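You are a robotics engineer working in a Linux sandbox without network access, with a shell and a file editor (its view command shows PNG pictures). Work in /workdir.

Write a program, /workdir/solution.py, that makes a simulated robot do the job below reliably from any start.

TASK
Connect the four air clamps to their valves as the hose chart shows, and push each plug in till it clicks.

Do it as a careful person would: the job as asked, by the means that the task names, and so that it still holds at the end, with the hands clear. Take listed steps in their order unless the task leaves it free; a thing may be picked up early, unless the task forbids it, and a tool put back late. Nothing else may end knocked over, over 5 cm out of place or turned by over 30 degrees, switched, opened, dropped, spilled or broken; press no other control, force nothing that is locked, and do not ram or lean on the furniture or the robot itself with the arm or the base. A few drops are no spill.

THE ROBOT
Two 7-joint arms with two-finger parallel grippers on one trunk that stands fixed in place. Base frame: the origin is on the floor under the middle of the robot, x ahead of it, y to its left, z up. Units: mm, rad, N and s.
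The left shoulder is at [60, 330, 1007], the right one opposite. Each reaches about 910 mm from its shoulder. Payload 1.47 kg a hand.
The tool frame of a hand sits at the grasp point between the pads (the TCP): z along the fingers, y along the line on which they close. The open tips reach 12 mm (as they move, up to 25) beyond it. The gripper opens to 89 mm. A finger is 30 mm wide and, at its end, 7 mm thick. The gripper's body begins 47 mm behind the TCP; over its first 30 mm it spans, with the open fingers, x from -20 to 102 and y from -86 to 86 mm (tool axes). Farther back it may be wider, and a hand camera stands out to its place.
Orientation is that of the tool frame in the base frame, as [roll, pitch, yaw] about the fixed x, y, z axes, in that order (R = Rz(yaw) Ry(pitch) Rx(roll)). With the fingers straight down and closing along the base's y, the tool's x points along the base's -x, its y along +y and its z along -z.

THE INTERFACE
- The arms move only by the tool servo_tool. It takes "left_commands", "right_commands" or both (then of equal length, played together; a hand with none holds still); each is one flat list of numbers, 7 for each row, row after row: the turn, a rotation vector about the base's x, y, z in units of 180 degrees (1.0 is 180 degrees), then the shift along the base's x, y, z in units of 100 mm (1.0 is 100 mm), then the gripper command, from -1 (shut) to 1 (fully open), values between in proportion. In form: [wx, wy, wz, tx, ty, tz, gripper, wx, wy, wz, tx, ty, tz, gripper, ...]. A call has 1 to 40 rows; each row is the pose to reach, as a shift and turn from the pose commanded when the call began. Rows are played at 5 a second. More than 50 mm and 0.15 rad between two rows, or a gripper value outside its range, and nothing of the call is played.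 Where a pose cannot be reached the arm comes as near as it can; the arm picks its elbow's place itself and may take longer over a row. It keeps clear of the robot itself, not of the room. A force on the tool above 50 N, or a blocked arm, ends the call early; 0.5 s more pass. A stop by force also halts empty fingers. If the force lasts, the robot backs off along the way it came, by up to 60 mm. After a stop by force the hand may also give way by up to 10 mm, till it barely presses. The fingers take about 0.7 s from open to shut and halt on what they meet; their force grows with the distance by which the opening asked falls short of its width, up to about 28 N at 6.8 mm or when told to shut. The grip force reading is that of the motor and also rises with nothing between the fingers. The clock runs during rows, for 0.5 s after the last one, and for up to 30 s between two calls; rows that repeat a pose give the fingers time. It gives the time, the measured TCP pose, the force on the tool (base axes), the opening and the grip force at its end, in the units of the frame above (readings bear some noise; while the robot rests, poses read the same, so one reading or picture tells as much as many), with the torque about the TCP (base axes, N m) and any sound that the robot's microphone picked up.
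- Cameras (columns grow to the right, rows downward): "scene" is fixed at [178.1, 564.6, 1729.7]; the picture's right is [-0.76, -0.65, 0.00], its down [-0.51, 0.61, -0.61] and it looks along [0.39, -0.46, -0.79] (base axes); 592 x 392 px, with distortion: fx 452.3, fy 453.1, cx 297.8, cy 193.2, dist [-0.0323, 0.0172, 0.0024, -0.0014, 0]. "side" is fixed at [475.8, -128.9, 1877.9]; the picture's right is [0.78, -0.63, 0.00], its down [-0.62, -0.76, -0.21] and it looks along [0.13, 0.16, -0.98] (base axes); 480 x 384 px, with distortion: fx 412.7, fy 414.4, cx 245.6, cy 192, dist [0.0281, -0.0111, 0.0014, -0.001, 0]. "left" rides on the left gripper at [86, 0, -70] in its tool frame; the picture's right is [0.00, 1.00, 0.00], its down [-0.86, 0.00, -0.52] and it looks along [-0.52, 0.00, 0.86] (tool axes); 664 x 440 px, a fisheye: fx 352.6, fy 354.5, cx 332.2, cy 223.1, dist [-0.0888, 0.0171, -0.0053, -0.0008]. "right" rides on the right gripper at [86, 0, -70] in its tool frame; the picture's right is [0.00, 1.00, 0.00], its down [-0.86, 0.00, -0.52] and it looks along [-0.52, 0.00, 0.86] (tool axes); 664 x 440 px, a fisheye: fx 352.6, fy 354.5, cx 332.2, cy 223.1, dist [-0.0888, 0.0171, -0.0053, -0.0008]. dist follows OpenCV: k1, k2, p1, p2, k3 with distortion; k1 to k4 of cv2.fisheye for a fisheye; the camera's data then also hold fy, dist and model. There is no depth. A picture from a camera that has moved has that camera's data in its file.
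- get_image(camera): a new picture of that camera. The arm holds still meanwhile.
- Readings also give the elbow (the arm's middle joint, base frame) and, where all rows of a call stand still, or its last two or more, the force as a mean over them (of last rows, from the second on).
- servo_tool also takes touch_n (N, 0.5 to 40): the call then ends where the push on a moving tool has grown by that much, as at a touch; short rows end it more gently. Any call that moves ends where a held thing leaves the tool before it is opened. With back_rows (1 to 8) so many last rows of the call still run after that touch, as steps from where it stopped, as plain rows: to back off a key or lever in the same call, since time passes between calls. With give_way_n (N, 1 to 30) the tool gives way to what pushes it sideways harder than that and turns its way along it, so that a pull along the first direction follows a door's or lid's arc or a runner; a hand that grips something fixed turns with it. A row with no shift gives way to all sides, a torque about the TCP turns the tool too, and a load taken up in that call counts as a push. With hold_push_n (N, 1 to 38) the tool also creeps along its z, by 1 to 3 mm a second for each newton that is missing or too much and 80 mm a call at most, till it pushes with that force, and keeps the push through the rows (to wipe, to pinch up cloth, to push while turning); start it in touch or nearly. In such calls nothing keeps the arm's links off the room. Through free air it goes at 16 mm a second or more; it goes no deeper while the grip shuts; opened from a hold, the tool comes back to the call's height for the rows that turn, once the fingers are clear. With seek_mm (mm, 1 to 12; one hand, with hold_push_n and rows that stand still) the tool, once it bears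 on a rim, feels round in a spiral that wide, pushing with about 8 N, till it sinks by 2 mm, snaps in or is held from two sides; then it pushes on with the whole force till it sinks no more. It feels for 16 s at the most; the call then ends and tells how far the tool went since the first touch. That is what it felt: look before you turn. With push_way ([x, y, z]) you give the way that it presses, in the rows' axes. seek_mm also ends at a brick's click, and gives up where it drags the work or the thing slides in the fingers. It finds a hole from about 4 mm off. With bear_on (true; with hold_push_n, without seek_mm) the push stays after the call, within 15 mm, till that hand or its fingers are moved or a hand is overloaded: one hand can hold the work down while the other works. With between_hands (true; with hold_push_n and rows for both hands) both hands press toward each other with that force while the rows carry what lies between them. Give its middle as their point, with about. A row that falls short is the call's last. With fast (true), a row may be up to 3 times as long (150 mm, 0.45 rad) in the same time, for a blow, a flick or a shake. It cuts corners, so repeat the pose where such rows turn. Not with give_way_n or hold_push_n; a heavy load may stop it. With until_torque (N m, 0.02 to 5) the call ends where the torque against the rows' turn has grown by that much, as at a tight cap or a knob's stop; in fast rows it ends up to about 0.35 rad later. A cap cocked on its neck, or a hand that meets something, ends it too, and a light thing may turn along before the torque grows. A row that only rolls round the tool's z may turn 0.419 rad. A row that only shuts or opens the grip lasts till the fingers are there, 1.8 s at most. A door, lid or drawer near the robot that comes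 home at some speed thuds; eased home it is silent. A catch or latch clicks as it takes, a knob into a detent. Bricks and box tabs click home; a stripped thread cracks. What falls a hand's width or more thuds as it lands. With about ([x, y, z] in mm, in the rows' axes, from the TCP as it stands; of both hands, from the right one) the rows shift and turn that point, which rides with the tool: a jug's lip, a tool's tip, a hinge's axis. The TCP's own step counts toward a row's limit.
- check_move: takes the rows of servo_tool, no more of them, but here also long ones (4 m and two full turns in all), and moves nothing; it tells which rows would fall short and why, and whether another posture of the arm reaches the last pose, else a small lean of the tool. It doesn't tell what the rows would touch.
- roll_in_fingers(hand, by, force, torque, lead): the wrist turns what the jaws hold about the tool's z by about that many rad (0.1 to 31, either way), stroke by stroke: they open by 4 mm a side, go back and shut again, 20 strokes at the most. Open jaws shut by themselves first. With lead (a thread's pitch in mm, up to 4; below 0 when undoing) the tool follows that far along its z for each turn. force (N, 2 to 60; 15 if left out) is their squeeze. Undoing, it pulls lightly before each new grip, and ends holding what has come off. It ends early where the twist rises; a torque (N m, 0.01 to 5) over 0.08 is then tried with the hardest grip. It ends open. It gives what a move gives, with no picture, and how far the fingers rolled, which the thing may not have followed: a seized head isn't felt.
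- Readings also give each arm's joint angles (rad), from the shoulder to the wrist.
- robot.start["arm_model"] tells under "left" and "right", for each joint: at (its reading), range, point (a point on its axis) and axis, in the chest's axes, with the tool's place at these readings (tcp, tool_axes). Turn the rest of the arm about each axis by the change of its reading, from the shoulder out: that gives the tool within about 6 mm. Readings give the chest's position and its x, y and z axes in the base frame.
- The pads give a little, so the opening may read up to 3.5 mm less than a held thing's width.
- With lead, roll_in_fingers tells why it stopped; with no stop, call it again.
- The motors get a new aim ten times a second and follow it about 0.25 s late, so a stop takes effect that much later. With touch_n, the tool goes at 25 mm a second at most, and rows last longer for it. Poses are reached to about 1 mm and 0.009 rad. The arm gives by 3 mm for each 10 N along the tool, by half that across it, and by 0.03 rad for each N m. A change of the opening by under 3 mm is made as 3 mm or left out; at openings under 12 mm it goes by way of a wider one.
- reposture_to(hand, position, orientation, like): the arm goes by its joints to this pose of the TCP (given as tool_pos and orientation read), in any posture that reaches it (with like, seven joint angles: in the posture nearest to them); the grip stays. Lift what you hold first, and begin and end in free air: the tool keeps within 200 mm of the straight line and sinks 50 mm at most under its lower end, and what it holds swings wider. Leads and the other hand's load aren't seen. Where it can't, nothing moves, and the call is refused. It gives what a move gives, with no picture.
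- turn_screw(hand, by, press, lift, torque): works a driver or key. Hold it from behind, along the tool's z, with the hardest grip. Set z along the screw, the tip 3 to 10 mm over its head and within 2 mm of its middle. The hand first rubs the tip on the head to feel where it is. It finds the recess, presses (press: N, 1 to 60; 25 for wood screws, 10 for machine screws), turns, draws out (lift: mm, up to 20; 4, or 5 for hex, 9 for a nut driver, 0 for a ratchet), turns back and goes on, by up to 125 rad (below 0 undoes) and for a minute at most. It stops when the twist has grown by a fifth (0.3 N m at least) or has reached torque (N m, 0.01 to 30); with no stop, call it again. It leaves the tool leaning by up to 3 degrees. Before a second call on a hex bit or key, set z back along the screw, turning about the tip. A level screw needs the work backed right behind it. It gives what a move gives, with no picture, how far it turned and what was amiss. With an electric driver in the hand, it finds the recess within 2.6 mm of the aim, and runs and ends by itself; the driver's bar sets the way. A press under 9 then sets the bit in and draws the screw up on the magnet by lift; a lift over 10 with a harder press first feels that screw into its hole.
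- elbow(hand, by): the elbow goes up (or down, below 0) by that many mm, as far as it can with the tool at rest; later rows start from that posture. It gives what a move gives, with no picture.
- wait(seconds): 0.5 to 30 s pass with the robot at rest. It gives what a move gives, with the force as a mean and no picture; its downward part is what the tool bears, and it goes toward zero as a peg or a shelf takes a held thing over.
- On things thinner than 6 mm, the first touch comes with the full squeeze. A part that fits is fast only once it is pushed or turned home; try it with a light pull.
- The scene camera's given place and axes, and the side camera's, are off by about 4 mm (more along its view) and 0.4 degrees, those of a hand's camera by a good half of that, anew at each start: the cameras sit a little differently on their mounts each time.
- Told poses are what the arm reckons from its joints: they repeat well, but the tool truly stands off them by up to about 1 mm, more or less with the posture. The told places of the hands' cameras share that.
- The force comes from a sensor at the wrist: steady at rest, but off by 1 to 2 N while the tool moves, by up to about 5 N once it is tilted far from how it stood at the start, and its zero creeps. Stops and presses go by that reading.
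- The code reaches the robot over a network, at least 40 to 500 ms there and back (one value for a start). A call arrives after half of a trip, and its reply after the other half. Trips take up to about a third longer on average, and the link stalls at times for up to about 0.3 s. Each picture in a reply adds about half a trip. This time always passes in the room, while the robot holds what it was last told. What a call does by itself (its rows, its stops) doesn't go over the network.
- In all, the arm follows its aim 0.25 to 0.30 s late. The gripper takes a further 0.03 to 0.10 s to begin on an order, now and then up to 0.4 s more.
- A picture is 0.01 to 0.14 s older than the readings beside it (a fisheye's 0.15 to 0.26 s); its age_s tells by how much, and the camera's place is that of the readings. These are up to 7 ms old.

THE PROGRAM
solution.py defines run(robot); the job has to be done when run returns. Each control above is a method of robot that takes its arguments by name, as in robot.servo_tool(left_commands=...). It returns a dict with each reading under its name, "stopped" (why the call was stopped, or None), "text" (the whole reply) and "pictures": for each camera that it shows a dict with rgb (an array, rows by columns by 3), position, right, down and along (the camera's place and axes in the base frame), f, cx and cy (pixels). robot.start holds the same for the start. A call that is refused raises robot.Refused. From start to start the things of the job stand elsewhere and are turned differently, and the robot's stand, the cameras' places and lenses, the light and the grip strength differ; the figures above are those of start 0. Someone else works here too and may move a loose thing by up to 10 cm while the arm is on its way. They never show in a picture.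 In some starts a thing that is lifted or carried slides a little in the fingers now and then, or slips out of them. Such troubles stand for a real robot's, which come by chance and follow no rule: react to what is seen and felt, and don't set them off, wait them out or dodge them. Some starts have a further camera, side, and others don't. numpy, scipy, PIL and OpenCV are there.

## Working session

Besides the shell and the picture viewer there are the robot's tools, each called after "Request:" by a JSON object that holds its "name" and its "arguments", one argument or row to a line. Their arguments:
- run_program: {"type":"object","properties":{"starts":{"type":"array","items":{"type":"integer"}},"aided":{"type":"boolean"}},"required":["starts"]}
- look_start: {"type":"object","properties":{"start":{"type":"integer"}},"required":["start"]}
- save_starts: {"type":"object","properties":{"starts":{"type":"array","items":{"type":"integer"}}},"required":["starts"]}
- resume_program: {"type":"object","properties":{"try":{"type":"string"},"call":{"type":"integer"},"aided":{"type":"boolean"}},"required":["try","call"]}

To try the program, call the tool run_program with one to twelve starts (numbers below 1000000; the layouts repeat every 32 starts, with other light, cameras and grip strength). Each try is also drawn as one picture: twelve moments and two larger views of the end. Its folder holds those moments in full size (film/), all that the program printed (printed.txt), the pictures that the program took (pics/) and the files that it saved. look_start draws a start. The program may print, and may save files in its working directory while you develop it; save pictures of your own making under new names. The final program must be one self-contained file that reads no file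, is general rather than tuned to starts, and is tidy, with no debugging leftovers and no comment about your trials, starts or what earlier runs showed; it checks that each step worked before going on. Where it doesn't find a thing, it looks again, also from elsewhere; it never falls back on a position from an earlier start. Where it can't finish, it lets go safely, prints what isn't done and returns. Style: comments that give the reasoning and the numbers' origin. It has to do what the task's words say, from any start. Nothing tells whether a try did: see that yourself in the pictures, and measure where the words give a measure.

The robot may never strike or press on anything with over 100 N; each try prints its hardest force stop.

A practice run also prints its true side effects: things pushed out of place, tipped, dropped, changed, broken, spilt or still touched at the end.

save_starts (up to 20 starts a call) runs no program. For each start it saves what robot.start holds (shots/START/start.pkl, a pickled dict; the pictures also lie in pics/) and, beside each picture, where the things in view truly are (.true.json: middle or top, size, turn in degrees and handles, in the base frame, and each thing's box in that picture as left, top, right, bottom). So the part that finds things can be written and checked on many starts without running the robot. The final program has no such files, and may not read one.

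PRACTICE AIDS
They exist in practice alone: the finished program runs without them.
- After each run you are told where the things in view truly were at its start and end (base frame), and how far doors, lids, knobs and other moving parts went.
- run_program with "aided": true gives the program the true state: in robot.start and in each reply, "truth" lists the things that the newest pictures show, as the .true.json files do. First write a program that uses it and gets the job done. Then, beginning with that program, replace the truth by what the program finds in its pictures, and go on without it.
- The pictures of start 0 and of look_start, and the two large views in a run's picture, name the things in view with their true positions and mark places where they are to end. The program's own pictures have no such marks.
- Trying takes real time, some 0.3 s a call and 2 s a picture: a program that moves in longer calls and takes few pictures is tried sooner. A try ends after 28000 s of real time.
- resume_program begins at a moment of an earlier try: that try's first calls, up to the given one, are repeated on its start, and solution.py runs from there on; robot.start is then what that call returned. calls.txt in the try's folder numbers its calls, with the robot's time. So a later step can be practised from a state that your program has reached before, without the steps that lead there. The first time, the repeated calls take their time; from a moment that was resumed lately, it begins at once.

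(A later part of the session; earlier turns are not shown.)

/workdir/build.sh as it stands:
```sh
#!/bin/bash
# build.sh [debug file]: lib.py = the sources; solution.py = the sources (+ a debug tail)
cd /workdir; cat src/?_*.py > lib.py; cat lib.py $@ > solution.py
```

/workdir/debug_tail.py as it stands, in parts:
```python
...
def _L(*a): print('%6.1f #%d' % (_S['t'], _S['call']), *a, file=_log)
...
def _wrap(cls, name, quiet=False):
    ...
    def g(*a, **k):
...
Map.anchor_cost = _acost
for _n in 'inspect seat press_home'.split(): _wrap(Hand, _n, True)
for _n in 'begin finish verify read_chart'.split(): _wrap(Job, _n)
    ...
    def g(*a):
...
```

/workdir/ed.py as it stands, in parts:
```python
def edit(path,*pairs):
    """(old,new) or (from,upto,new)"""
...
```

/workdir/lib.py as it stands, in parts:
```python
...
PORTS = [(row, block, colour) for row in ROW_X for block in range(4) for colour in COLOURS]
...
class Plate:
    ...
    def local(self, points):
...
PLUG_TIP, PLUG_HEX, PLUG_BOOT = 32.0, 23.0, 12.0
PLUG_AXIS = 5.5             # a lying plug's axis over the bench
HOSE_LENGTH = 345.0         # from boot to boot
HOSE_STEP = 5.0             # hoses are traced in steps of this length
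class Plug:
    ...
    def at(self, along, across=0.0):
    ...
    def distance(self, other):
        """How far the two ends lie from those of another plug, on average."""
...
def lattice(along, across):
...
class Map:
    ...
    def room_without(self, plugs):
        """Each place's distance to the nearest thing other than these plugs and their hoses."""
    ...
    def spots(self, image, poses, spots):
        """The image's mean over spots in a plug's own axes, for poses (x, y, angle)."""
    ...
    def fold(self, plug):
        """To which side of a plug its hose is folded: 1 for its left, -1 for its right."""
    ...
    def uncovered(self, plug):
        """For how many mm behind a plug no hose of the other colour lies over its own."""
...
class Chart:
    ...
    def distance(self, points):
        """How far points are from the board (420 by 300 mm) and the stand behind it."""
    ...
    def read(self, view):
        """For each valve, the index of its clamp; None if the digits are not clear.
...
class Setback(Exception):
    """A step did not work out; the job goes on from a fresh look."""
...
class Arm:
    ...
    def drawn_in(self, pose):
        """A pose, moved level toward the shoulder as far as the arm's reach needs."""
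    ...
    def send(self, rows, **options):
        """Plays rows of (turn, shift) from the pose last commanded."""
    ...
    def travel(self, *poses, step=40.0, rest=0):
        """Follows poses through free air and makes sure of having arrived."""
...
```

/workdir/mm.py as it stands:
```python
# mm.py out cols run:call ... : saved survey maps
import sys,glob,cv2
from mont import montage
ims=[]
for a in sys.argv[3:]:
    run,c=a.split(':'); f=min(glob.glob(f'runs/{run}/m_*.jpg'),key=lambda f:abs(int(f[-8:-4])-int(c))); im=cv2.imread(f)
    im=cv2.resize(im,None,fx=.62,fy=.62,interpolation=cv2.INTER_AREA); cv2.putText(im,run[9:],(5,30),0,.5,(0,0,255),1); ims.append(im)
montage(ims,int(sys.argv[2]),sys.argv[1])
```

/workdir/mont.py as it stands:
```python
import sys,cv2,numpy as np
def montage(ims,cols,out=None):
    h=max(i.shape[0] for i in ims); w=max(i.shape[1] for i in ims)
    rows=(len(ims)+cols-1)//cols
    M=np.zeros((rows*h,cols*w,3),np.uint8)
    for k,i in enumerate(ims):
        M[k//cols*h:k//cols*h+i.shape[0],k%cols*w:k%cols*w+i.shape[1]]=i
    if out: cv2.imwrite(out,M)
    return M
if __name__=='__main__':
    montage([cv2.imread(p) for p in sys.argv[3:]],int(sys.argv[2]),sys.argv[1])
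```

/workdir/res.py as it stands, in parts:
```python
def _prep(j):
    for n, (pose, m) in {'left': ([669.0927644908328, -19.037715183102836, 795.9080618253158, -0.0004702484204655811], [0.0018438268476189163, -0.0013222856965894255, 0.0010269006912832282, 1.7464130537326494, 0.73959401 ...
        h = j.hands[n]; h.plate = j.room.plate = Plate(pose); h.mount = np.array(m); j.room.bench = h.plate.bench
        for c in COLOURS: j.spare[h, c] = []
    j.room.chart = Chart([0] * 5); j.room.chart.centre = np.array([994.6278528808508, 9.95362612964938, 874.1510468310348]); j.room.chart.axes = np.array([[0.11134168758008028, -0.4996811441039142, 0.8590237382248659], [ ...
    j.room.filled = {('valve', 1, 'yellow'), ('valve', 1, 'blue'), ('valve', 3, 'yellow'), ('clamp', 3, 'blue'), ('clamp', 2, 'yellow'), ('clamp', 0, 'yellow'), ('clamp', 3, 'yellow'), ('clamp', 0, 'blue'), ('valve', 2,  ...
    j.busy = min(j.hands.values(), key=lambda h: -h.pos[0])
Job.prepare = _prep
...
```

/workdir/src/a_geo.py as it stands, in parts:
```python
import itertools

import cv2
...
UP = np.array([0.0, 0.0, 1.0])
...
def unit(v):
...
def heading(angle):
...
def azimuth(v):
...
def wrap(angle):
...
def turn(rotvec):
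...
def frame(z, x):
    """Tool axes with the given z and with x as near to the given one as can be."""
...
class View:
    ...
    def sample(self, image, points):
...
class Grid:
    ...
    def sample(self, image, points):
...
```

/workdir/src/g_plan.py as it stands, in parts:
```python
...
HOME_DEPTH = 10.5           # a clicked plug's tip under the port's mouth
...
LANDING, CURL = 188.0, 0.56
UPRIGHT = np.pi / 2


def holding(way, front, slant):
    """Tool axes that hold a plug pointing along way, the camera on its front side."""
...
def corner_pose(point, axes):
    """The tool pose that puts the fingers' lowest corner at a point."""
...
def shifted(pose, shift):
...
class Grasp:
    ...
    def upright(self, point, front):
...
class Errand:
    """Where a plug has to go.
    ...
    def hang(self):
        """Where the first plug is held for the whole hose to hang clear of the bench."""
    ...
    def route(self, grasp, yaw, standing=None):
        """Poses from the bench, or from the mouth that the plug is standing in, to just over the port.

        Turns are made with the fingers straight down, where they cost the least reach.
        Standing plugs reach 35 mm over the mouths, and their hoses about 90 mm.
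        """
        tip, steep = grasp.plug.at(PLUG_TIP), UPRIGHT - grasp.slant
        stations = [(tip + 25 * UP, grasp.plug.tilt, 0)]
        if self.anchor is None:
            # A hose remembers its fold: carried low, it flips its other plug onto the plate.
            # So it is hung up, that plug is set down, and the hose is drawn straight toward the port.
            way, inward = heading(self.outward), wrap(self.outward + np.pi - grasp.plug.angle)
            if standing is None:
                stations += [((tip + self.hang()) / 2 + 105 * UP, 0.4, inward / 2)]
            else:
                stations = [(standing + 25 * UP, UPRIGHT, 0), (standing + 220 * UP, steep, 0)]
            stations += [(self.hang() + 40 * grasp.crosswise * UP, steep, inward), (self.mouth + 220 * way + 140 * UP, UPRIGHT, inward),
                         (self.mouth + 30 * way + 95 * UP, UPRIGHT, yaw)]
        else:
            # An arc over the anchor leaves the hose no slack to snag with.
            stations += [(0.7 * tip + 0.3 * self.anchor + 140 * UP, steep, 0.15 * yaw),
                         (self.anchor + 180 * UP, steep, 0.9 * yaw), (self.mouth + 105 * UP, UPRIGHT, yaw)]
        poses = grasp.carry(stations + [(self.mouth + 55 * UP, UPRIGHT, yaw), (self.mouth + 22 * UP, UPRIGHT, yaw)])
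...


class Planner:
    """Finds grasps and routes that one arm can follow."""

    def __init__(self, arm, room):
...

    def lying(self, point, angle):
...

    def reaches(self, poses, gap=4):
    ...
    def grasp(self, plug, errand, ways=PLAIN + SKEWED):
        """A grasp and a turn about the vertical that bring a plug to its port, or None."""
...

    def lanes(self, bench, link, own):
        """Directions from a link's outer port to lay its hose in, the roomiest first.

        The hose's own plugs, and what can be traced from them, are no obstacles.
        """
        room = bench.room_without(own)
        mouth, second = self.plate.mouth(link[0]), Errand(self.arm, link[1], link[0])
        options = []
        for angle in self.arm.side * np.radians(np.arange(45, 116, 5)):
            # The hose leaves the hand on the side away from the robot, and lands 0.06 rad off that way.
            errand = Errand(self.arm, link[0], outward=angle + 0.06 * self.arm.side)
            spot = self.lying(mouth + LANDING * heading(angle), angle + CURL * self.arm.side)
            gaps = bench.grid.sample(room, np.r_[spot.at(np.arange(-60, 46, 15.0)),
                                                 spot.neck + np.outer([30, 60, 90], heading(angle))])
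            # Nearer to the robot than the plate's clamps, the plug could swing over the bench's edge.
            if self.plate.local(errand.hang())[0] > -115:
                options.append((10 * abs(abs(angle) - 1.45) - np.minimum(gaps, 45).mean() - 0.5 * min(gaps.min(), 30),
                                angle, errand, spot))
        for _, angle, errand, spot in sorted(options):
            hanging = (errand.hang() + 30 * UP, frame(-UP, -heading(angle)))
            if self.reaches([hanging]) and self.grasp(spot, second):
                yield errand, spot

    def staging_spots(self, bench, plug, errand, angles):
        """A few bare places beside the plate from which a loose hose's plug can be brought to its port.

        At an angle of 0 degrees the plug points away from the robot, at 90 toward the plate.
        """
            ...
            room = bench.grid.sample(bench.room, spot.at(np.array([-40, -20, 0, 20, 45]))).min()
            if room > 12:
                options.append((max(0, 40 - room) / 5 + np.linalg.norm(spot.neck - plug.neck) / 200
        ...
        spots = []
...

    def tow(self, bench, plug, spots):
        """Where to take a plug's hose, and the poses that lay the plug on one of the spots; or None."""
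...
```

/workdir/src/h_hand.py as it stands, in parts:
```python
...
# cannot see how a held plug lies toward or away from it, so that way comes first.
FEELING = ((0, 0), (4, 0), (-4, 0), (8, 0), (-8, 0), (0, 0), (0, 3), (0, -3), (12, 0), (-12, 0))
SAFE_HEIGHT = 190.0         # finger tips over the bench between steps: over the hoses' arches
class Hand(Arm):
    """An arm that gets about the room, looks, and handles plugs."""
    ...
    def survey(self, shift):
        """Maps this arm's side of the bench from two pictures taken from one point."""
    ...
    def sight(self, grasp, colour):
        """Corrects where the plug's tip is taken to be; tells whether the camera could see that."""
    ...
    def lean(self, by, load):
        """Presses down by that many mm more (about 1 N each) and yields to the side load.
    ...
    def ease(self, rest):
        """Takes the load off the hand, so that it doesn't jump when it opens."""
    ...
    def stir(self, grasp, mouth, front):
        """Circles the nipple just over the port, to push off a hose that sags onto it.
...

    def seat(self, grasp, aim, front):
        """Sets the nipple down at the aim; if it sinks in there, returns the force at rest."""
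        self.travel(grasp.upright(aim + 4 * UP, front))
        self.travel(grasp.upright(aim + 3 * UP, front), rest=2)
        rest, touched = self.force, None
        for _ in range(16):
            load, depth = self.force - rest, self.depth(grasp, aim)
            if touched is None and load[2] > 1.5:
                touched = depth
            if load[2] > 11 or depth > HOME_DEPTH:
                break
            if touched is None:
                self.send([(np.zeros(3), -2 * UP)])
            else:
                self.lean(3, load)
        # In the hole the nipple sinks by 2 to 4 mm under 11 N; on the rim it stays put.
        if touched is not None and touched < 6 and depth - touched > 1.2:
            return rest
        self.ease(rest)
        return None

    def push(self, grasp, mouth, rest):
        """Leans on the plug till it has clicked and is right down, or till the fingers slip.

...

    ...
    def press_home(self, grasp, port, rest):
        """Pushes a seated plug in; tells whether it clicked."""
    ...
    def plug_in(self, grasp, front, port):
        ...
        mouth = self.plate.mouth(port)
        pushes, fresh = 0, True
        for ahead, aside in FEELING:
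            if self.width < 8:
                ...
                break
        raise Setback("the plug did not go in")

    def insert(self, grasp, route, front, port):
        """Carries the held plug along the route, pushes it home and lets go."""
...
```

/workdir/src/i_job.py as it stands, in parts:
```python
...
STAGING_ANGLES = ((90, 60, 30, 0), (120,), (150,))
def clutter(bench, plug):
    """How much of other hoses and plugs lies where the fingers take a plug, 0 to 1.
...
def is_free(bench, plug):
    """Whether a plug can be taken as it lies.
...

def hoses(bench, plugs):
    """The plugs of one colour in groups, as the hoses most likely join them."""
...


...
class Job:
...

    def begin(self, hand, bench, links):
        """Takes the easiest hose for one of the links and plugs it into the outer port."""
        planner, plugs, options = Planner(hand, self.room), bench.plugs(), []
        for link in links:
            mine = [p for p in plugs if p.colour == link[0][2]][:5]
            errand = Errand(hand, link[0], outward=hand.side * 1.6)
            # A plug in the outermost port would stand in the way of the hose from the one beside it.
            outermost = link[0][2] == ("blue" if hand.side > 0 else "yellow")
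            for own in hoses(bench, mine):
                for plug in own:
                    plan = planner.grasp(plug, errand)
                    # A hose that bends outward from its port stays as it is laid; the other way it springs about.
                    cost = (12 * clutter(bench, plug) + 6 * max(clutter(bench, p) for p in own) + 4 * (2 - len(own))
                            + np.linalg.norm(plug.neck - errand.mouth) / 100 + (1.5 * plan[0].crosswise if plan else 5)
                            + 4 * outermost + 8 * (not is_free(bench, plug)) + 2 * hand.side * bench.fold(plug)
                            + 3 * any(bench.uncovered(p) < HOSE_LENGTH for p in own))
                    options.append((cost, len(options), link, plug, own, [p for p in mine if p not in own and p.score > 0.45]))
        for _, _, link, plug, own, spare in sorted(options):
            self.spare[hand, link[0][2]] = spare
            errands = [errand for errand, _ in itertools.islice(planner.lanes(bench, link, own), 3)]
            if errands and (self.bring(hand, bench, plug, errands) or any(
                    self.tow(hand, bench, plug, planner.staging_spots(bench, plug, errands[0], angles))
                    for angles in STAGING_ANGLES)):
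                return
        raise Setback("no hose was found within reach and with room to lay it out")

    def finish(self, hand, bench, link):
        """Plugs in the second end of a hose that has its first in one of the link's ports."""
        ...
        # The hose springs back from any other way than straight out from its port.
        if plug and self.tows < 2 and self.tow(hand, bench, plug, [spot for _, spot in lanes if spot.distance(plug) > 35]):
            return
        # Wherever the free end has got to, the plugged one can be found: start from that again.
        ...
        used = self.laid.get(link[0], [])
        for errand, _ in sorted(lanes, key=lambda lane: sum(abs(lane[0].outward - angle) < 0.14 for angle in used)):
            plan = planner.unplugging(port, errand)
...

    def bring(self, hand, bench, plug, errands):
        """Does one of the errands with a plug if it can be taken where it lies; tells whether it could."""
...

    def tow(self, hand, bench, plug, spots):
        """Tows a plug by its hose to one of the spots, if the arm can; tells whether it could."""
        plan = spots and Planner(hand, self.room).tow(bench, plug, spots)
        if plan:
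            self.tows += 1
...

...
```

```bash
cd /workdir && cat > /tmp/e4.py <<'EOF'
from ed import edit
edit('src/h_hand.py',
('    def seat(', '    def push(', '''    def seat(self, grasp, aim, front):
        """Sets the nipple down at the aim with 11 N; returns the force at rest, and its way since the first touch."""
        self.travel(grasp.upright(aim + 4 * UP, front))
        self.travel(grasp.upright(aim + 3 * UP, front), rest=2)
        rest, touched = self.force, None
        for _ in range(16):
            load, depth = self.force - rest, self.depth(grasp, aim)
            # From 6 mm down, it is the hexagon that meets the collar.
            if touched is None and load[2] > 1.5 and depth < 6:
                touched = self.pos
            if load[2] > 11 or depth > HOME_DEPTH:
                break
            if touched is None:
                self.send([(np.zeros(3), -2 * UP)])
            else:
                self.lean(3, load)
        return rest, np.zeros(3) if touched is None else self.pos - touched

'''),
('''        pushes, fresh = 0, True
''', '''        raise Setback("the plug did not go in")''', '''        aims = [mouth + ahead * heading(front) + aside * heading(front + np.pi / 2) for ahead, aside in FEELING]
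        pushes, seated = 0, True
        for _ in FEELING:
            if self.width < 8:
                raise Setback("the plug slipped out of the fingers")
            if seated:
                self.sight(grasp, port[2])
                self.stir(grasp, mouth, front)
            aim = aims.pop(0)
            rest, way = self.seat(grasp, aim, front)
            # The nipple stays put on the collar, sinks by 2 to 5 mm in the hole, and by 7 to 9 off the collar's edge.
            seated = 1.2 < -way[2] < 6
            if seated and self.press_home(grasp, port, rest):
                return
            if not seated:
                self.ease(rest)
            if -way[2] >= 6 and np.hypot(*way[:2]) > 1:
                # The edge has pushed it straight away from the hole, which lies 8.5 mm from there.
                aims.insert(0, aim - 8.5 * heading(azimuth(way)))
            self.travel((self.pos + (self.depth(grasp, mouth) + (20 if seated else 7)) * UP, self.axes), step=6)
            pushes += seated
            if pushes == 3:
                break
'''),
("(0, 0), (0, 3), (0, -3), (12, 0), (-12, 0))", "(0, 0), (0, 4), (0, -4), (12, 0), (-12, 0), (0, 8), (0, -8))"))
edit('src/g_plan.py',
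("way, inward = heading(self.outward), wrap(self.outward + np.pi - grasp.plug.angle)",
 "way, inward = heading(self.outward), yaw + wrap(self.outward + np.pi - grasp.plug.angle - yaw)"),
('    def lanes(', '    def staging_spots(', '''    def lanes(self, bench, link, own):
        """Directions from a link's outer port to lay its hose in, the roomiest first.

        Gives the errand, where the second plug will land, and how crowded that is (0 to 60 or so).
        The hose's own plugs, and what can be traced from them, are no obstacles.
        """
        room = bench.room_without(own)
        mouth, second = self.plate.mouth(link[0]), Errand(self.arm, link[1], link[0])
        options = []
        for angle in self.arm.side * np.radians(np.arange(45, 116, 5)):
            # The hose leaves the hand on the side away from the robot, and lands 0.06 rad off that way.
            errand = Errand(self.arm, link[0], outward=angle + 0.06 * self.arm.side)
            spot = self.lying(mouth + LANDING * heading(angle), angle + CURL * self.arm.side)
            gaps = bench.grid.sample(room, np.r_[spot.at(np.arange(-60, 46, 15.0)),
                                                 spot.neck + np.outer([30, 60, 90], heading(angle))])
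            crowding = 60 - np.minimum(gaps, 45).mean() - 0.5 * min(gaps.min(), 30)
            # Laid toward the robot, a hose tends to swing on to the bench's edge.
            crowding += 10 * abs(abs(angle) - 1.45) + 50 * max(0, abs(angle) - 1.8)
            if self.plate.local(errand.hang())[0] > HANG_LIMIT:
                options.append((crowding, angle, errand, spot))
        for crowding, angle, errand, spot in sorted(options):
            hanging = (errand.hang() + 30 * UP, frame(-UP, -heading(angle)))
            if self.reaches([hanging]) and self.grasp(spot, second):
                yield Lane(errand, spot, crowding)

'''),
("        Gives the errand, where the second plug will land, and how crowded that is (0 to 60 or so).\n", ""),
('''class Planner:''', '''# A way to lay a hose out: the first plug's errand, where the second will land, and how crowded that is (0 to 60).
Lane = collections.namedtuple("Lane", "errand spot crowding")


class Planner:'''),
('''UPRIGHT = np.pi / 2
''', '''# Nearer to the robot than the plate's clamps (mm from its middle), a hanging plug could swing over the bench's edge.
HANG_LIMIT = -115.0
UPRIGHT = np.pi / 2
'''),
('''            if room > 12:''', '''            # The hose's loop, 150 mm behind the plug, has to stay on the bench, which reaches as far as the plate.
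            if room > 12 and self.plate.local(spot.at(-150))[0] > -140:'''),
('    def tow(self, bench, plug, spots):', None, '''    def towing(self, take, lead, spot, yaw, hung):
        """Poses that lay a plug on a spot, its hose being held lead mm behind its neck; or None.

        The plug is lifted, set down on its tip, and laid by drawing the hose back. If the whole hose
        is hung up on the way, it comes untwisted, and its other plug lands well behind the first.
        """
        start, axes = take
        end = spot.at(-lead) + (3 - PLUG_AXIS) * UP
        keys = [start + (lead + 45) * UP, end + (lead + 25) * spot.way + (lead + 45) * UP]
        if hung:
            keys[1:1] = [start + 300 * UP, end - 100 * spot.way + 300 * UP]
        points = np.concatenate([np.linspace(a, b, 6, endpoint=False) for a, b in zip(keys, keys[1:])] + [keys[-1:]])
        shares = np.minimum(np.linspace(0, 1.5 if hung else 1, len(points)), 1)
        poses = [corner_pose(point, turn(UP * yaw * share) @ axes) for point, share in zip(points, shares)]
        if hung:
            poses[1:-1] = [self.arm.drawn_in(pose) for pose in poses[1:-1]]
            if self.plate.local(poses[12][0])[0] < HANG_LIMIT:
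                return None
        poses += [corner_pose(point, poses[-1][1]) for point in (end + 15 * spot.way + 6 * UP, end)]
        return poses if self.reaches([corner_pose(*take)] + poses, 6) else None

    def tow(self, bench, plug, spots, hung=False):
        """Where to take a plug's hose, and the poses that lay the plug on one of the spots; or None."""
        course = bench.course(plug)
        course = np.c_[course, np.full(len(course), self.plate.bench + 0.5)]
        things = np.maximum(np.maximum(*bench.colour.values()), bench.steel)
        options = []
        for index in range(4, 14):
            way = unit(course[index - 1] - course[index + 1])
            busy = max(bench.spots(things, np.r_[course[index, :2], azimuth(way)], lattice(range(-14, 15, 2), (side,)))
                       for side in (-17, -14, -11, -8, 8, 11, 14, 17))
            for skew, slant, flip in itertools.product((0, -25, 25, -50, 50), (90, 70, 110, 55, 42), (0, 1)):
                cost = 20 * busy + 0.3 * index + abs(skew) / 30 + abs(slant - 80) / 40
                options.append((cost, index, azimuth(way) + np.radians(skew), np.radians(slant), flip))
        tried = set()
        for _, index, angle, slant, flip in sorted(options):
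            key = (index // 4, round(angle / 0.3), slant, flip)
            grip = course[index], holding(heading(angle + flip * np.pi), UP, slant)
            take = corner_pose(*grip)
            if key in tried or tried.add(key) or not self.reaches([shifted(take, 60 * UP), take], 6):
                continue
            for spot in spots:
                poses = self.towing(grip, PLUG_BOOT + HOSE_STEP * index, spot, wrap(spot.angle - angle), hung)
                if poses:
                    return take, poses
        return None
'''),
("def towing(self, take, lead", "def towing(self, grip, lead"),
("start, axes = take\n", "start, axes = grip\n"),
("[corner_pose(*take)] + poses", "[corner_pose(*grip)] + poses"),
)
edit('src/a_geo.py', ("import itertools\n", "import collections\nimport itertools\n"))
edit('src/i_job.py',
('    def begin(', '    def finish(', '''    def begin(self, hand, bench, links):
        """Takes the easiest hose for one of the links and plugs it into the outer port."""
        planner, plugs, options = Planner(hand, self.room), bench.plugs(), []
        for link in links:
            mine = [p for p in plugs if p.colour == link[0][2]][:5]
            # A plug in the outermost port would stand in the way of the hose from the one beside it.
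            outermost = link[0][2] == ("blue" if hand.side > 0 else "yellow")
            for own in hoses(bench, mine):
                lanes = list(itertools.islice(planner.lanes(bench, link, own), 3))
                errands, spare = [lane.errand for lane in lanes], [p for p in mine if p not in own and p.score > 0.45]
                for plug in own if lanes else []:
                    plan = planner.grasp(plug, errands[0])
                    cost = (awkwardness(bench, plug, own, hand.side) + (1.5 * plan[0].crosswise if plan else 5)
                            + np.linalg.norm(plug.neck - errands[0].mouth) / 100 + 3 * outermost + lanes[0].crowding / 4)
                    options.append((cost, len(options), plug, errands, spare))
        for _, _, plug, errands, spare in sorted(options):
            self.spare[hand, plug.colour] = spare
            if self.bring(hand, bench, plug, errands):
                return
            for angles in STAGING_ANGLES:
                # If a tow didn't help, the hose may be twisted so that it presses its plugs together.
                if self.tow(hand, bench, plug, planner.staging_spots(bench, plug, errands[0], angles), self.tows > 0):
                    return
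        raise Setback("no hose was found within reach and with room to lay it out")

'''),
('''def hoses(bench''', '''def awkwardness(bench, plug, own, side):
    """How likely trouble is if a hose, whose plugs are own, is taken by this plug; 0 for a hose that lies alone."""
    # A hose that lies under another one lifts that one too.
    covered = any(bench.uncovered(p) < HOSE_LENGTH for p in own)
    # A hose that bends outward from its port stays as it is laid; the other way it springs about.
    springy = side * bench.fold(plug) > 0
    return (12 * clutter(bench, plug) + 6 * max(clutter(bench, p) for p in own) + 8 * (not is_free(bench, plug))
            + 4 * (2 - len(own)) + 6 * covered + 4 * springy)


def hoses(bench'''),
('''        if plug and self.tows < 2 and self.tow(hand, bench, plug, [spot for _, spot in lanes if spot.distance(plug) > 35]):
''', '''        spots = [lane.spot for lane in lanes if plug and lane.spot.distance(plug) > 35]
        if self.tows + self.setbacks < 2 and self.tow(hand, bench, plug, spots):
'''),
("for errand, _ in sorted(lanes, key=lambda lane: sum(abs(lane[0].outward - angle) < 0.14 for angle in used)):",
 "for errand, _, _ in sorted(lanes, key=lambda lane: sum(abs(lane.errand.outward - angle) < 0.14 for angle in used)):"),
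('''    def tow(self, hand, bench, plug, spots):
        """Tows a plug by its hose to one of the spots, if the arm can; tells whether it could."""
        plan = spots and Planner(hand, self.room).tow(bench, plug, spots)
''', '''    def tow(self, hand, bench, plug, spots, hung=False):
        """Tows a plug by its hose to one of the spots, if the arm can; tells whether it could."""
        planner = Planner(hand, self.room)
        plan = spots and (hung and planner.tow(bench, plug, spots, hung) or planner.tow(bench, plug, spots))
'''))
EOF
PYTHONPATH=. python3 /tmp/e4.py && python3 - <<'EOF'
s=open('/workdir/debug_tail.py').read()
s=s.replace("for _n in 'inspect seat press_home'.split(): _wrap(Hand, _n, True)","""for _n in 'inspect press_home'.split(): _wrap(Hand, _n, True)
_se = Hand.seat
def _seat(h, g, a, f):
    r, w = _se(h, g, a, f); _L('< seat  =', r if 1.2 < -w[2] < 6 else None); _L('way', w); return r, w
Hand.seat = _seat""")
open('/workdir/debug_tail.py','w').write(s)
EOF
./build.sh debug_tail.py && cat > t31.py <<'EOF'
# which hose begin() chooses at logged surveys
import sys,pickle,time
from rr import *
class R: start=pickle.load(open('shots/1/start.pkl','rb'))
P={'%s%d%s'%(p[0][0].upper(),p[1]+1,p[2][0]):p for p in PORTS}
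def f(v): return '%s(%.0f,%.0f,%.0f)'%(v.colour[0],*v.neck[:2],np.degrees(v.angle))
for a in sys.argv[1:]:
    run,c,*t=a.split(':'); j=Job(R); j.tows=len(t); M=survey(run,int(c)); j.room.plate=M.plate; j.room.bench=741
    l=[l for l in open(f'runs/{run}/log.txt') if f'#{c} > begin' in l][0]; h=j.hands['left' if ' l ' in l else 'right']; h.plate=M.plate
    links=[(P[x],P[y]) for x,y in re.findall(r'([CV]\d[by]) ([CV]\d[by])',l)]
    def pick(g): raise Setback('pick %s'%f(g.found))
    def tow(take,poses): raise Setback('tow %s %s'%(take[0].round(),[p[0].round() for p in poses[6::6]]))
    h.pick=pick; h.tow=tow; t0=time.time()
    try: j.begin(h,M,links)
    except Setback as e: print(a,e,'%.1fs'%(time.time()-t0))
EOF
python3 t31.py 032_start102:47 032_start88:47 032_start91:237 030_start79:258 032_start107:238 032_start107:1091 032_start107:1107:1 032_start107:1139:1 032_start107:1219:1 032_start107:1251:1 030_start80:608:1
```

```text
032_start102:47 pick y(601,-246,111) 1.0s
032_start88:47 pick y(614,-206,105) 1.1s
032_start91:237 pick y(776,-270,76) 1.0s
030_start79:258 pick b(687,-271,81) 1.0s
032_start107:238 pick y(626,-398,93) 1.1s
032_start107:1091 tow [ 621. -441.  770.] [array([ 548., -449.,  874.])] 0.4s
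032_start107:1107:1 tow [ 546. -506.  770.] [array([ 547., -506., 1070.]), array([ 565., -589., 1072.]), array([ 644., -453.,  849.])] 0.5s
032_start107:1139:1 tow [ 573. -470.  770.] [array([ 573., -470., 1070.]), array([ 565., -609., 1072.]), array([ 644., -473.,  849.])] 0.3s
032_start107:1219:1 tow [ 577. -401.  770.] [array([ 577., -401., 1070.]), array([ 585., -529., 1072.]), array([ 664., -393.,  849.])] 0.3s
032_start107:1251:1 tow [ 694. -486.  770.] [array([ 686., -482., 1070.]), array([ 605., -529., 1072.]), array([ 684., -393.,  849.])] 0.3s
030_start80:608:1 tow [ 863. -278.  770.] [array([ 769., -299., 1070.]), array([ 758., -396., 1073.]), array([ 715., -257.,  850.])] 1.5s
```

```bash
cd /workdir && python3 - <<'EOF'
from rr import *
M=survey('030_start79',258)
for p in M.plugs(): print(p.colour,p.neck,M.uncovered(p),M.fold(p),'%.2f'%clutter(M,p))
EOF
grep -n "#11[12][0-9] " runs/032_start107/log.txt | cut -c1-110 | sed -n 1,12p; python3 mkres.py 032_start107 1114 4; sed -i 's/    j.busy = min/    j.tows = 1; j.busy = min/' res.py; ./build.sh debug_tail.py res.py
```

```text
blue [ 650.77 -275.12  745.86] 165 -1.0 0.00
blue [ 687.19 -270.59  745.86] 193 1.0 0.01
yellow [ 871.84 -201.26  745.86] 345 1.0 0.00
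yellow [ 566.46 -283.47  745.86] 345 -1.0 0.00
yellow [ 600.72 -286.11  745.86] 97 1.0 0.00
yellow [ 835.36 -208.    745.86] 345 -1.0 0.00
blue [ 844.24 -284.94  745.86] 345 1.0 0.32
1230:1553.1 #1110     servo 3 [ 546.3 -506.2  780. ] F [0.4 0.  0.5] w 20.4 q [-0.   0.5 -0.5  1.9  0.7  0.9 -
1231:1554.6 #1111     servo 4 [ 546.3 -506.   768.8] F [0.  0.  0.5] w 20.4 q [-0.   0.6 -0.5  1.9  0.8  0.9 -
1232:1555.8 #1112     servo 2 [ 546.1 -506.1  769.3] F [-0.2  0.   1.6] w 3.3 q [-0.   0.6 -0.5  1.9  0.8  0.9
1233:1559.7 #1113     servo 16 [ 615.4 -502.5  771.2] F [0.7 0.2 0.2] w 2.7 q [-0.   0.7 -0.4  1.8  0.8  0.9 -
1234:1561.1 #1114     servo 2 [ 615.5 -502.6  771.5] F [0.5 0.  0.1] w 20.1 q [-0.   0.7 -0.4  1.8  0.8  0.9 -
1235:1562.8 #1115     servo 5 [ 615.3 -502.5  954.4] F [ 0.2 -0.4  0.7] w 20.1 q [ 0.   0.4 -0.6  1.6  0.6  1.
1236:1564.5 #1116     repos 0 [ 687.9 -480.1 1004.1] F [0.  0.2 0.8] w 20.1 q [-0.1  0.7 -0.4  1.   0.3  1.5 -
1237:1565.3 #1117     servo 1 [ 689.  -479.8 1003.9] F [0.4 0.  0.4] w 20.1 q [-0.1  0.7 -0.4  0.9  0.3  1.5 -
1238:1567.0 #1118     servo 2 [ 689.1 -479.9 1004. ] F [ 0.1 -0.3  0. ] w 88.8 q [-0.1  0.7 -0.4  0.9  0.3  1.
1239:1569.9 #1121     servo 5 [ 687.8 -422.1  973.5] F [0.1 0.  0.6] w 88.8 q [-0.3  0.8 -0.1  0.9  0.7  1.7 -
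1240:1571.1 #1123 > begin r . ((V4y C3y))
1241:1571.1 #1123 plugs (y(634,-481,68|0.72) y(650,-483,43|0.72))
10
```

Request:
{"name": "resume_program", "arguments": {
  "try": "032_start107",
  "call": 1114
}}

```text
start 107: the program ran to its end; ended at 1770 s after 132 calls; force stops 1, the hardest at 50 N; side effects: none; picture: runs/033_start107/film.png
truly, at the start (base frame, mm): blue hose middle [642.0, 199.0, 743.0]; blue hose plug middle [621.0, 94.0, 746.0], turned 69.0 degrees; blue hose plug middle [586.0, 108.0, 746.0], turned 68.0 degrees; yellow hose middle [608.0, -489.0, 744.0]; yellow hose plug middle [626.0, -387.0, 746.0], turned -56.0 degrees; yellow hose plug middle [589.0, -379.0, 746.0], turned 50.0 degrees; blue hose middle [660.0, -509.0, 745.0]; blue hose plug middle [701.0, -406.0, 746.0], turned 141.0 degrees; blue hose plug middle [662.0, -406.0, 746.0], turned -9.0 degrees; yellow hose middle [777.0, 88.0, 743.0]; yellow hose plug middle [822.0, -4.0, 746.0], turned 110.0 degrees; yellow hose plug middle [785.0, -15.0, 746.0], turned 32.0 degrees; blue hose middle [769.0, 279.0, 743.0]; blue hose plug middle [761.0, 172.0, 746.0], turned 91.0 degrees; blue hose plug middle [724.0, 181.0, 746.0], turned 75.0 degrees; yellow hose middle [747.0, -438.0, 744.0]
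truly, at the end (base frame, mm): blue hose middle [704.0, -54.0, 825.0]; blue hose plug middle [625.0, 18.0, 806.0], turned -169.0 degrees; blue hose plug middle [711.0, -142.0, 806.0], turned 127.0 degrees; yellow hose middle [671.0, -260.0, 874.0]; yellow hose plug middle [712.0, -258.0, 806.0], turned -40.0 degrees; yellow hose plug middle [624.0, -178.0, 807.0], turned 42.0 degrees; blue hose middle [710.0, -151.0, 848.0]; blue hose plug middle [712.0, -222.0, 806.0], turned -42.0 degrees; blue hose plug middle [625.0, -142.0, 806.0], turned -163.0 degrees; yellow hose middle [684.0, -91.0, 816.0]; yellow hose plug middle [624.0, -18.0, 806.0], turned -159.0 degrees; yellow hose plug middle [712.0, -178.0, 807.0], turned 155.0 degrees; blue hose middle [770.0, 278.0, 743.0]; blue hose plug middle [761.0, 172.0, 746.0], turned 102.0 degrees; blue hose plug middle [724.0, 181.0, 746.0], turned 75.0 degrees; yellow hose middle [711.0, -194.0, 815.0]
end t=1770 real=220 calls=132
```

```bash
cd /workdir; python3 lg.py 033_start107 | cut -c1-200; python3 mm.py v/a.png 3 033_start107:9 033_start107:25 033_start107:80
```

```text
1570 #8 B r c0.64 y(650,-482,41|0.80) V4y@-98- TOW
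1600 #25 B r c0.80 y(725,-446,63|0.57) V4y@-118- TOW
1631 #42 B r >V4y/35f167 -3.7/7 rg y(682,-405,75|0.69) 
1710 #98 F r >C3y/35s20 4.3/-18 y(678,-454,-130|0.78) 
```

View /workdir/v/a.png

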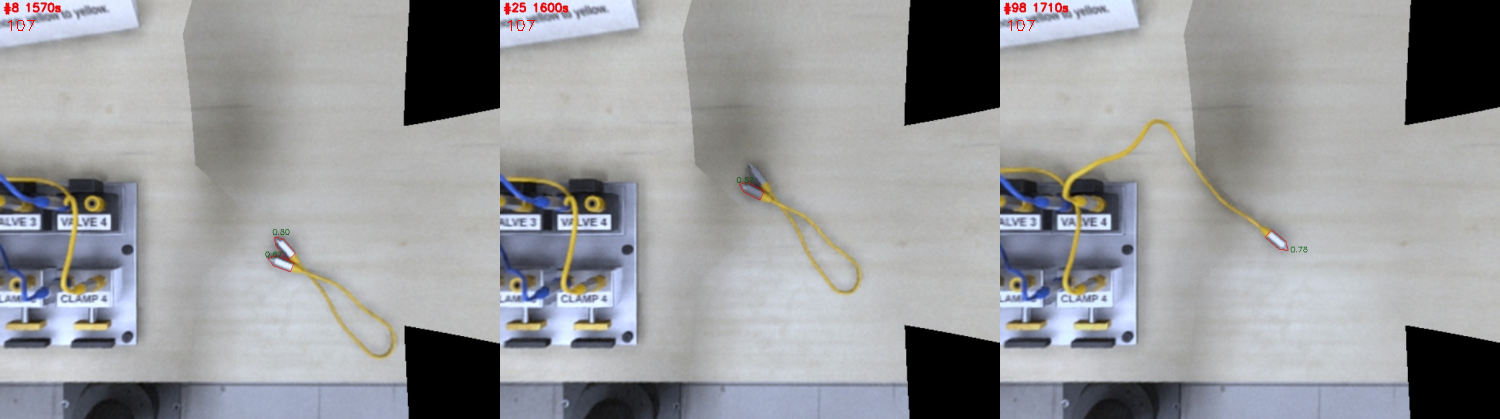

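```bash
cd /workdir && ls && wc -l src/* && cat build.sh && cat debug_tail.py
```

```text
base.py
build.sh
dbg.py
debug_tail.py
ed.py
exp1.py
exp2.py
exp3.py
fl.py
geo.py
kin.py
lg.py
lg.sh
lib.py
log.txt
mkres.py
mm.py
mont.py
old
pics
pv.py
res.py
rr.py
runs
shots
show.sh
solution.py
sp.py
src
start0
t1.py
t10.py
t11.py
t12.py
t13.py
t14.py
t15.py
t16.py
t17.py
t18.py
t19.py
t2.py
t20.py
t21.py
t22.py
t23.py
t24.py
t25.py
t26.py
t27.py
t28.py
t29.py
t3.py
t30.py
t31.py
t4.py
t5.py
t6.py
t7.py
t8.py
t9.py
tt.py
up.py
v
  101 src/a_geo.py
  121 src/b_plate.py
  221 src/c_bench.py
   81 src/d_chart.py
  176 src/e_arm.py
   53 src/f_room.py
  284 src/g_plan.py
  336 src/h_hand.py
  252 src/i_job.py
 1625 total
#!/bin/bash
# build.sh [debug file]: lib.py = the sources; solution.py = the sources (+ a debug tail)
cd /workdir; cat src/?_*.py > lib.py; cat lib.py $@ > solution.py


# ======== DEBUG TAIL ========
import time as _t, pickle as _pk, traceback as _tb
np.set_printoptions(precision=1, suppress=True, linewidth=200)
_log = open('log.txt', 'w', buffering=1); _S = {'t': 0, 'n': 0, 'call': 0}
def _L(*a): print('%6.1f #%d' % (_S['t'], _S['call']), *a, file=_log)
def _f(v):
    if isinstance(v, Plug): return '%s(%.0f,%.0f,%.0f|%.2f)' % ((v.colour or 's')[0], v.neck[0], v.neck[1], np.degrees(v.angle), v.score) + ('t%.0f' % np.degrees(v.tilt) if v.tilt else '')
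    if isinstance(v, Grasp): return 'G[%s %.0f]' % (_f(v.plug), np.degrees(v.slant))
    if isinstance(v, Errand): return 'E' + _f(v.port) + ('' if v.outward is None else '@%.0f' % np.degrees(v.outward))
    if isinstance(v, Arm): return v.name[0]
    if isinstance(v, (Map, View)): return '.'
    if isinstance(v, tuple) and len(v) == 3 and v[0] in ('clamp', 'valve') if isinstance(v, tuple) and v and isinstance(v[0], str) else False: return '%s%d%s' % (v[0][0].upper(), v[1] + 1, v[2][0])
    if isinstance(v, np.ndarray): return 'R' if v.shape == (3, 3) else str(v) if v.size < 17 else 'arr'
    if isinstance(v, (list, tuple)): return '(' + ' '.join(_f(x) for x in v[:9]) + ')'
    if isinstance(v, (float, np.floating)): return '%.2f' % v
    return str(v)[:150]
def _wrap(cls, name, quiet=False):
    raw = cls.__dict__.get(name)
    if raw is None: return
    static = isinstance(raw, staticmethod); f = getattr(cls, name)
    def g(*a, **k):
        t = _t.process_time(); args = ' '.join(_f(x) for x in a[0 if static else 1:])
        if not quiet: _L('>', name, args[:60] if name not in ('regrip', 'pick') else '')
        try: r = f(*a, **k)
        except Setback as e: _L('!', name, e); raise
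        if quiet or r is not None: _L('<', name, args if name == 'bring' else '', '=', _f(r))
        return r
    setattr(cls, name, staticmethod(g) if static else g)
for _n in 'find_plate read_chart tow pick regrip unplug park'.split(): _wrap(Hand, _n)
_sg = Hand.slide
def _slide(h, g, c):
    r = _sg(h, g, c); _L('< sight = %s/%.1f' % ('?' if r is None else '%.1f' % r, h.plate.centre[2] - (h.pos + h.axes @ (g.tip + (r or 0) * g.way))[2])); return r
Hand.slide = _slide
_dw = Hand.insert
def _ins(h, g, route, front, port):
    _L('errand', _f(port), 'front %.0f slant %.0f skew %.0f' % (np.degrees(front) % 360, np.degrees(g.slant), np.degrees(g.skew))); _dw(h, g, route, front, port)
    if 'truth' in h.robot.start:
        h.look(); m = h.plate.mouth(port); T = _S['truth']; T = T['things'] if isinstance(T, dict) else T
        _L('truez', [t['centre'][2] for t in T if 'plug' in t['name'] and np.hypot(*(t['centre'] - m)[:2]) < 6])
Hand.insert = _ins
_ac = Map.anchor_cost
def _acost(m, p, a):
    r = _ac(m, p, a); _L('anchor_cost', _f(p), '%.1f' % r); return r
Map.anchor_cost = _acost
for _n in 'inspect press_home'.split(): _wrap(Hand, _n, True)
_se = Hand.seat
def _seat(h, g, a, f):
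    r, w = _se(h, g, a, f); _L('< seat  =', r if 1.2 < -w[2] < 6 else None); _L('way', w); return r, w
Hand.seat = _seat
for _n in 'begin finish verify read_chart'.split(): _wrap(Job, _n)
for _n in 'bring'.split(): _wrap(Job, _n, True)
for _n in 'staging_spots'.split(): _wrap(Planner, _n, True)
def _wrapf(name):
    f = globals()[name]
    def g(*a):
        r = f(*a); _L('<', name, '=', _f(r)); return r
    globals()[name] = g
_br = Job.bring
def _bring(j, h, b, p, e):
    _L('clutter %.2f' % clutter(b, p), 'u', b.uncovered(p)); return _br(j, h, b, p, e)
Job.bring = _bring
for _n in 'hoses free_end plugged'.split(): _wrapf(_n)
def _draw(m, plugs, k=1.3):
    im = np.uint8(np.clip(m.rgb * 1.2, 0, 255))[..., ::-1].copy(); k = k * (1 if m.grid.step < 1 else m.grid.step); im = cv2.resize(im, None, fx=k, fy=k)[::-1, ::-1].copy(); H, W = im.shape[:2]
    def px(p): g = ((np.asarray(p)[:2] - m.grid.origin) / m.grid.step + .5) * k; return (int(round(W - g[1] - .5)), int(round(H - g[0] - .5)))
    for p in plugs:
        cv2.polylines(im, [np.array([px(p.at(a, l)) for a, l in ((0, -6.3), (23, -6.3), (32, 0), (23, 6.3), (0, 6.3))])], True, (0, 0, 255), 1)
        cv2.putText(im, '%.2f' % p.score, px(p.at(36)), 0, .4, (0, 90, 0), 1)
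    cv2.putText(im, '#%d %.0fs' % (_S['call'], _S['t']), (5, 18), 0, .6, (0, 0, 255), 2)
    return im
_plugs = Map.plugs
def _pl(m, *a, **k):
    r = _plugs(m, *a, **k); _L('plugs', _f(r))
    cv2.imwrite('%s_%04d.jpg' % ('m' if m.grid.step >= 1 else 'c', _S['call']), _draw(m, r)); return r
Map.plugs = _pl
class _Spy:
    def __init__(s, r): s.r = r; s.start = r.start; s.Refused = r.Refused
    def __getattr__(s, n):
        def g(**k):
            _S['call'] += 1; r = getattr(s.r, n)(**k); _S['t'] = r.get('time', _S['t']); _S['truth'] = r.get('truth')
            h = k.get('hand') or ('left' if 'left_commands' in k else 'right' if 'right_commands' in k else None)
            if h: _L('   ', n[:5], len(k.get(h + '_commands', [])) // 7, np.array(r[h + '_tool_pos']), 'F', np.array(r[h + '_force']), 'w', r[h + '_width'], 'q', np.array(r[h + '_joint angles']), r['stopped'] or '', r.get('heard') or '', 'SHORT' if 'short' in r['text'] or 'reach' in r['text'] else '')
            elif r.get('heard'): _L('   ', n, r['heard'])
            return r
        return g
_run = run
def run(robot):
    t = _t.time(); import builtins
    globals()['print'] = lambda *a, **k: builtins.print(*a, **k) if k else (builtins.print(*a), _L('PRINT', *a))
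    try: _run(_Spy(robot))
    except Exception: _tb.print_exc(file=_log); print(_tb.format_exc()[-400:])
    print('end t=%.0f real=%.0f calls=%d' % (_S['t'], _t.time() - t, _S['call']))
```

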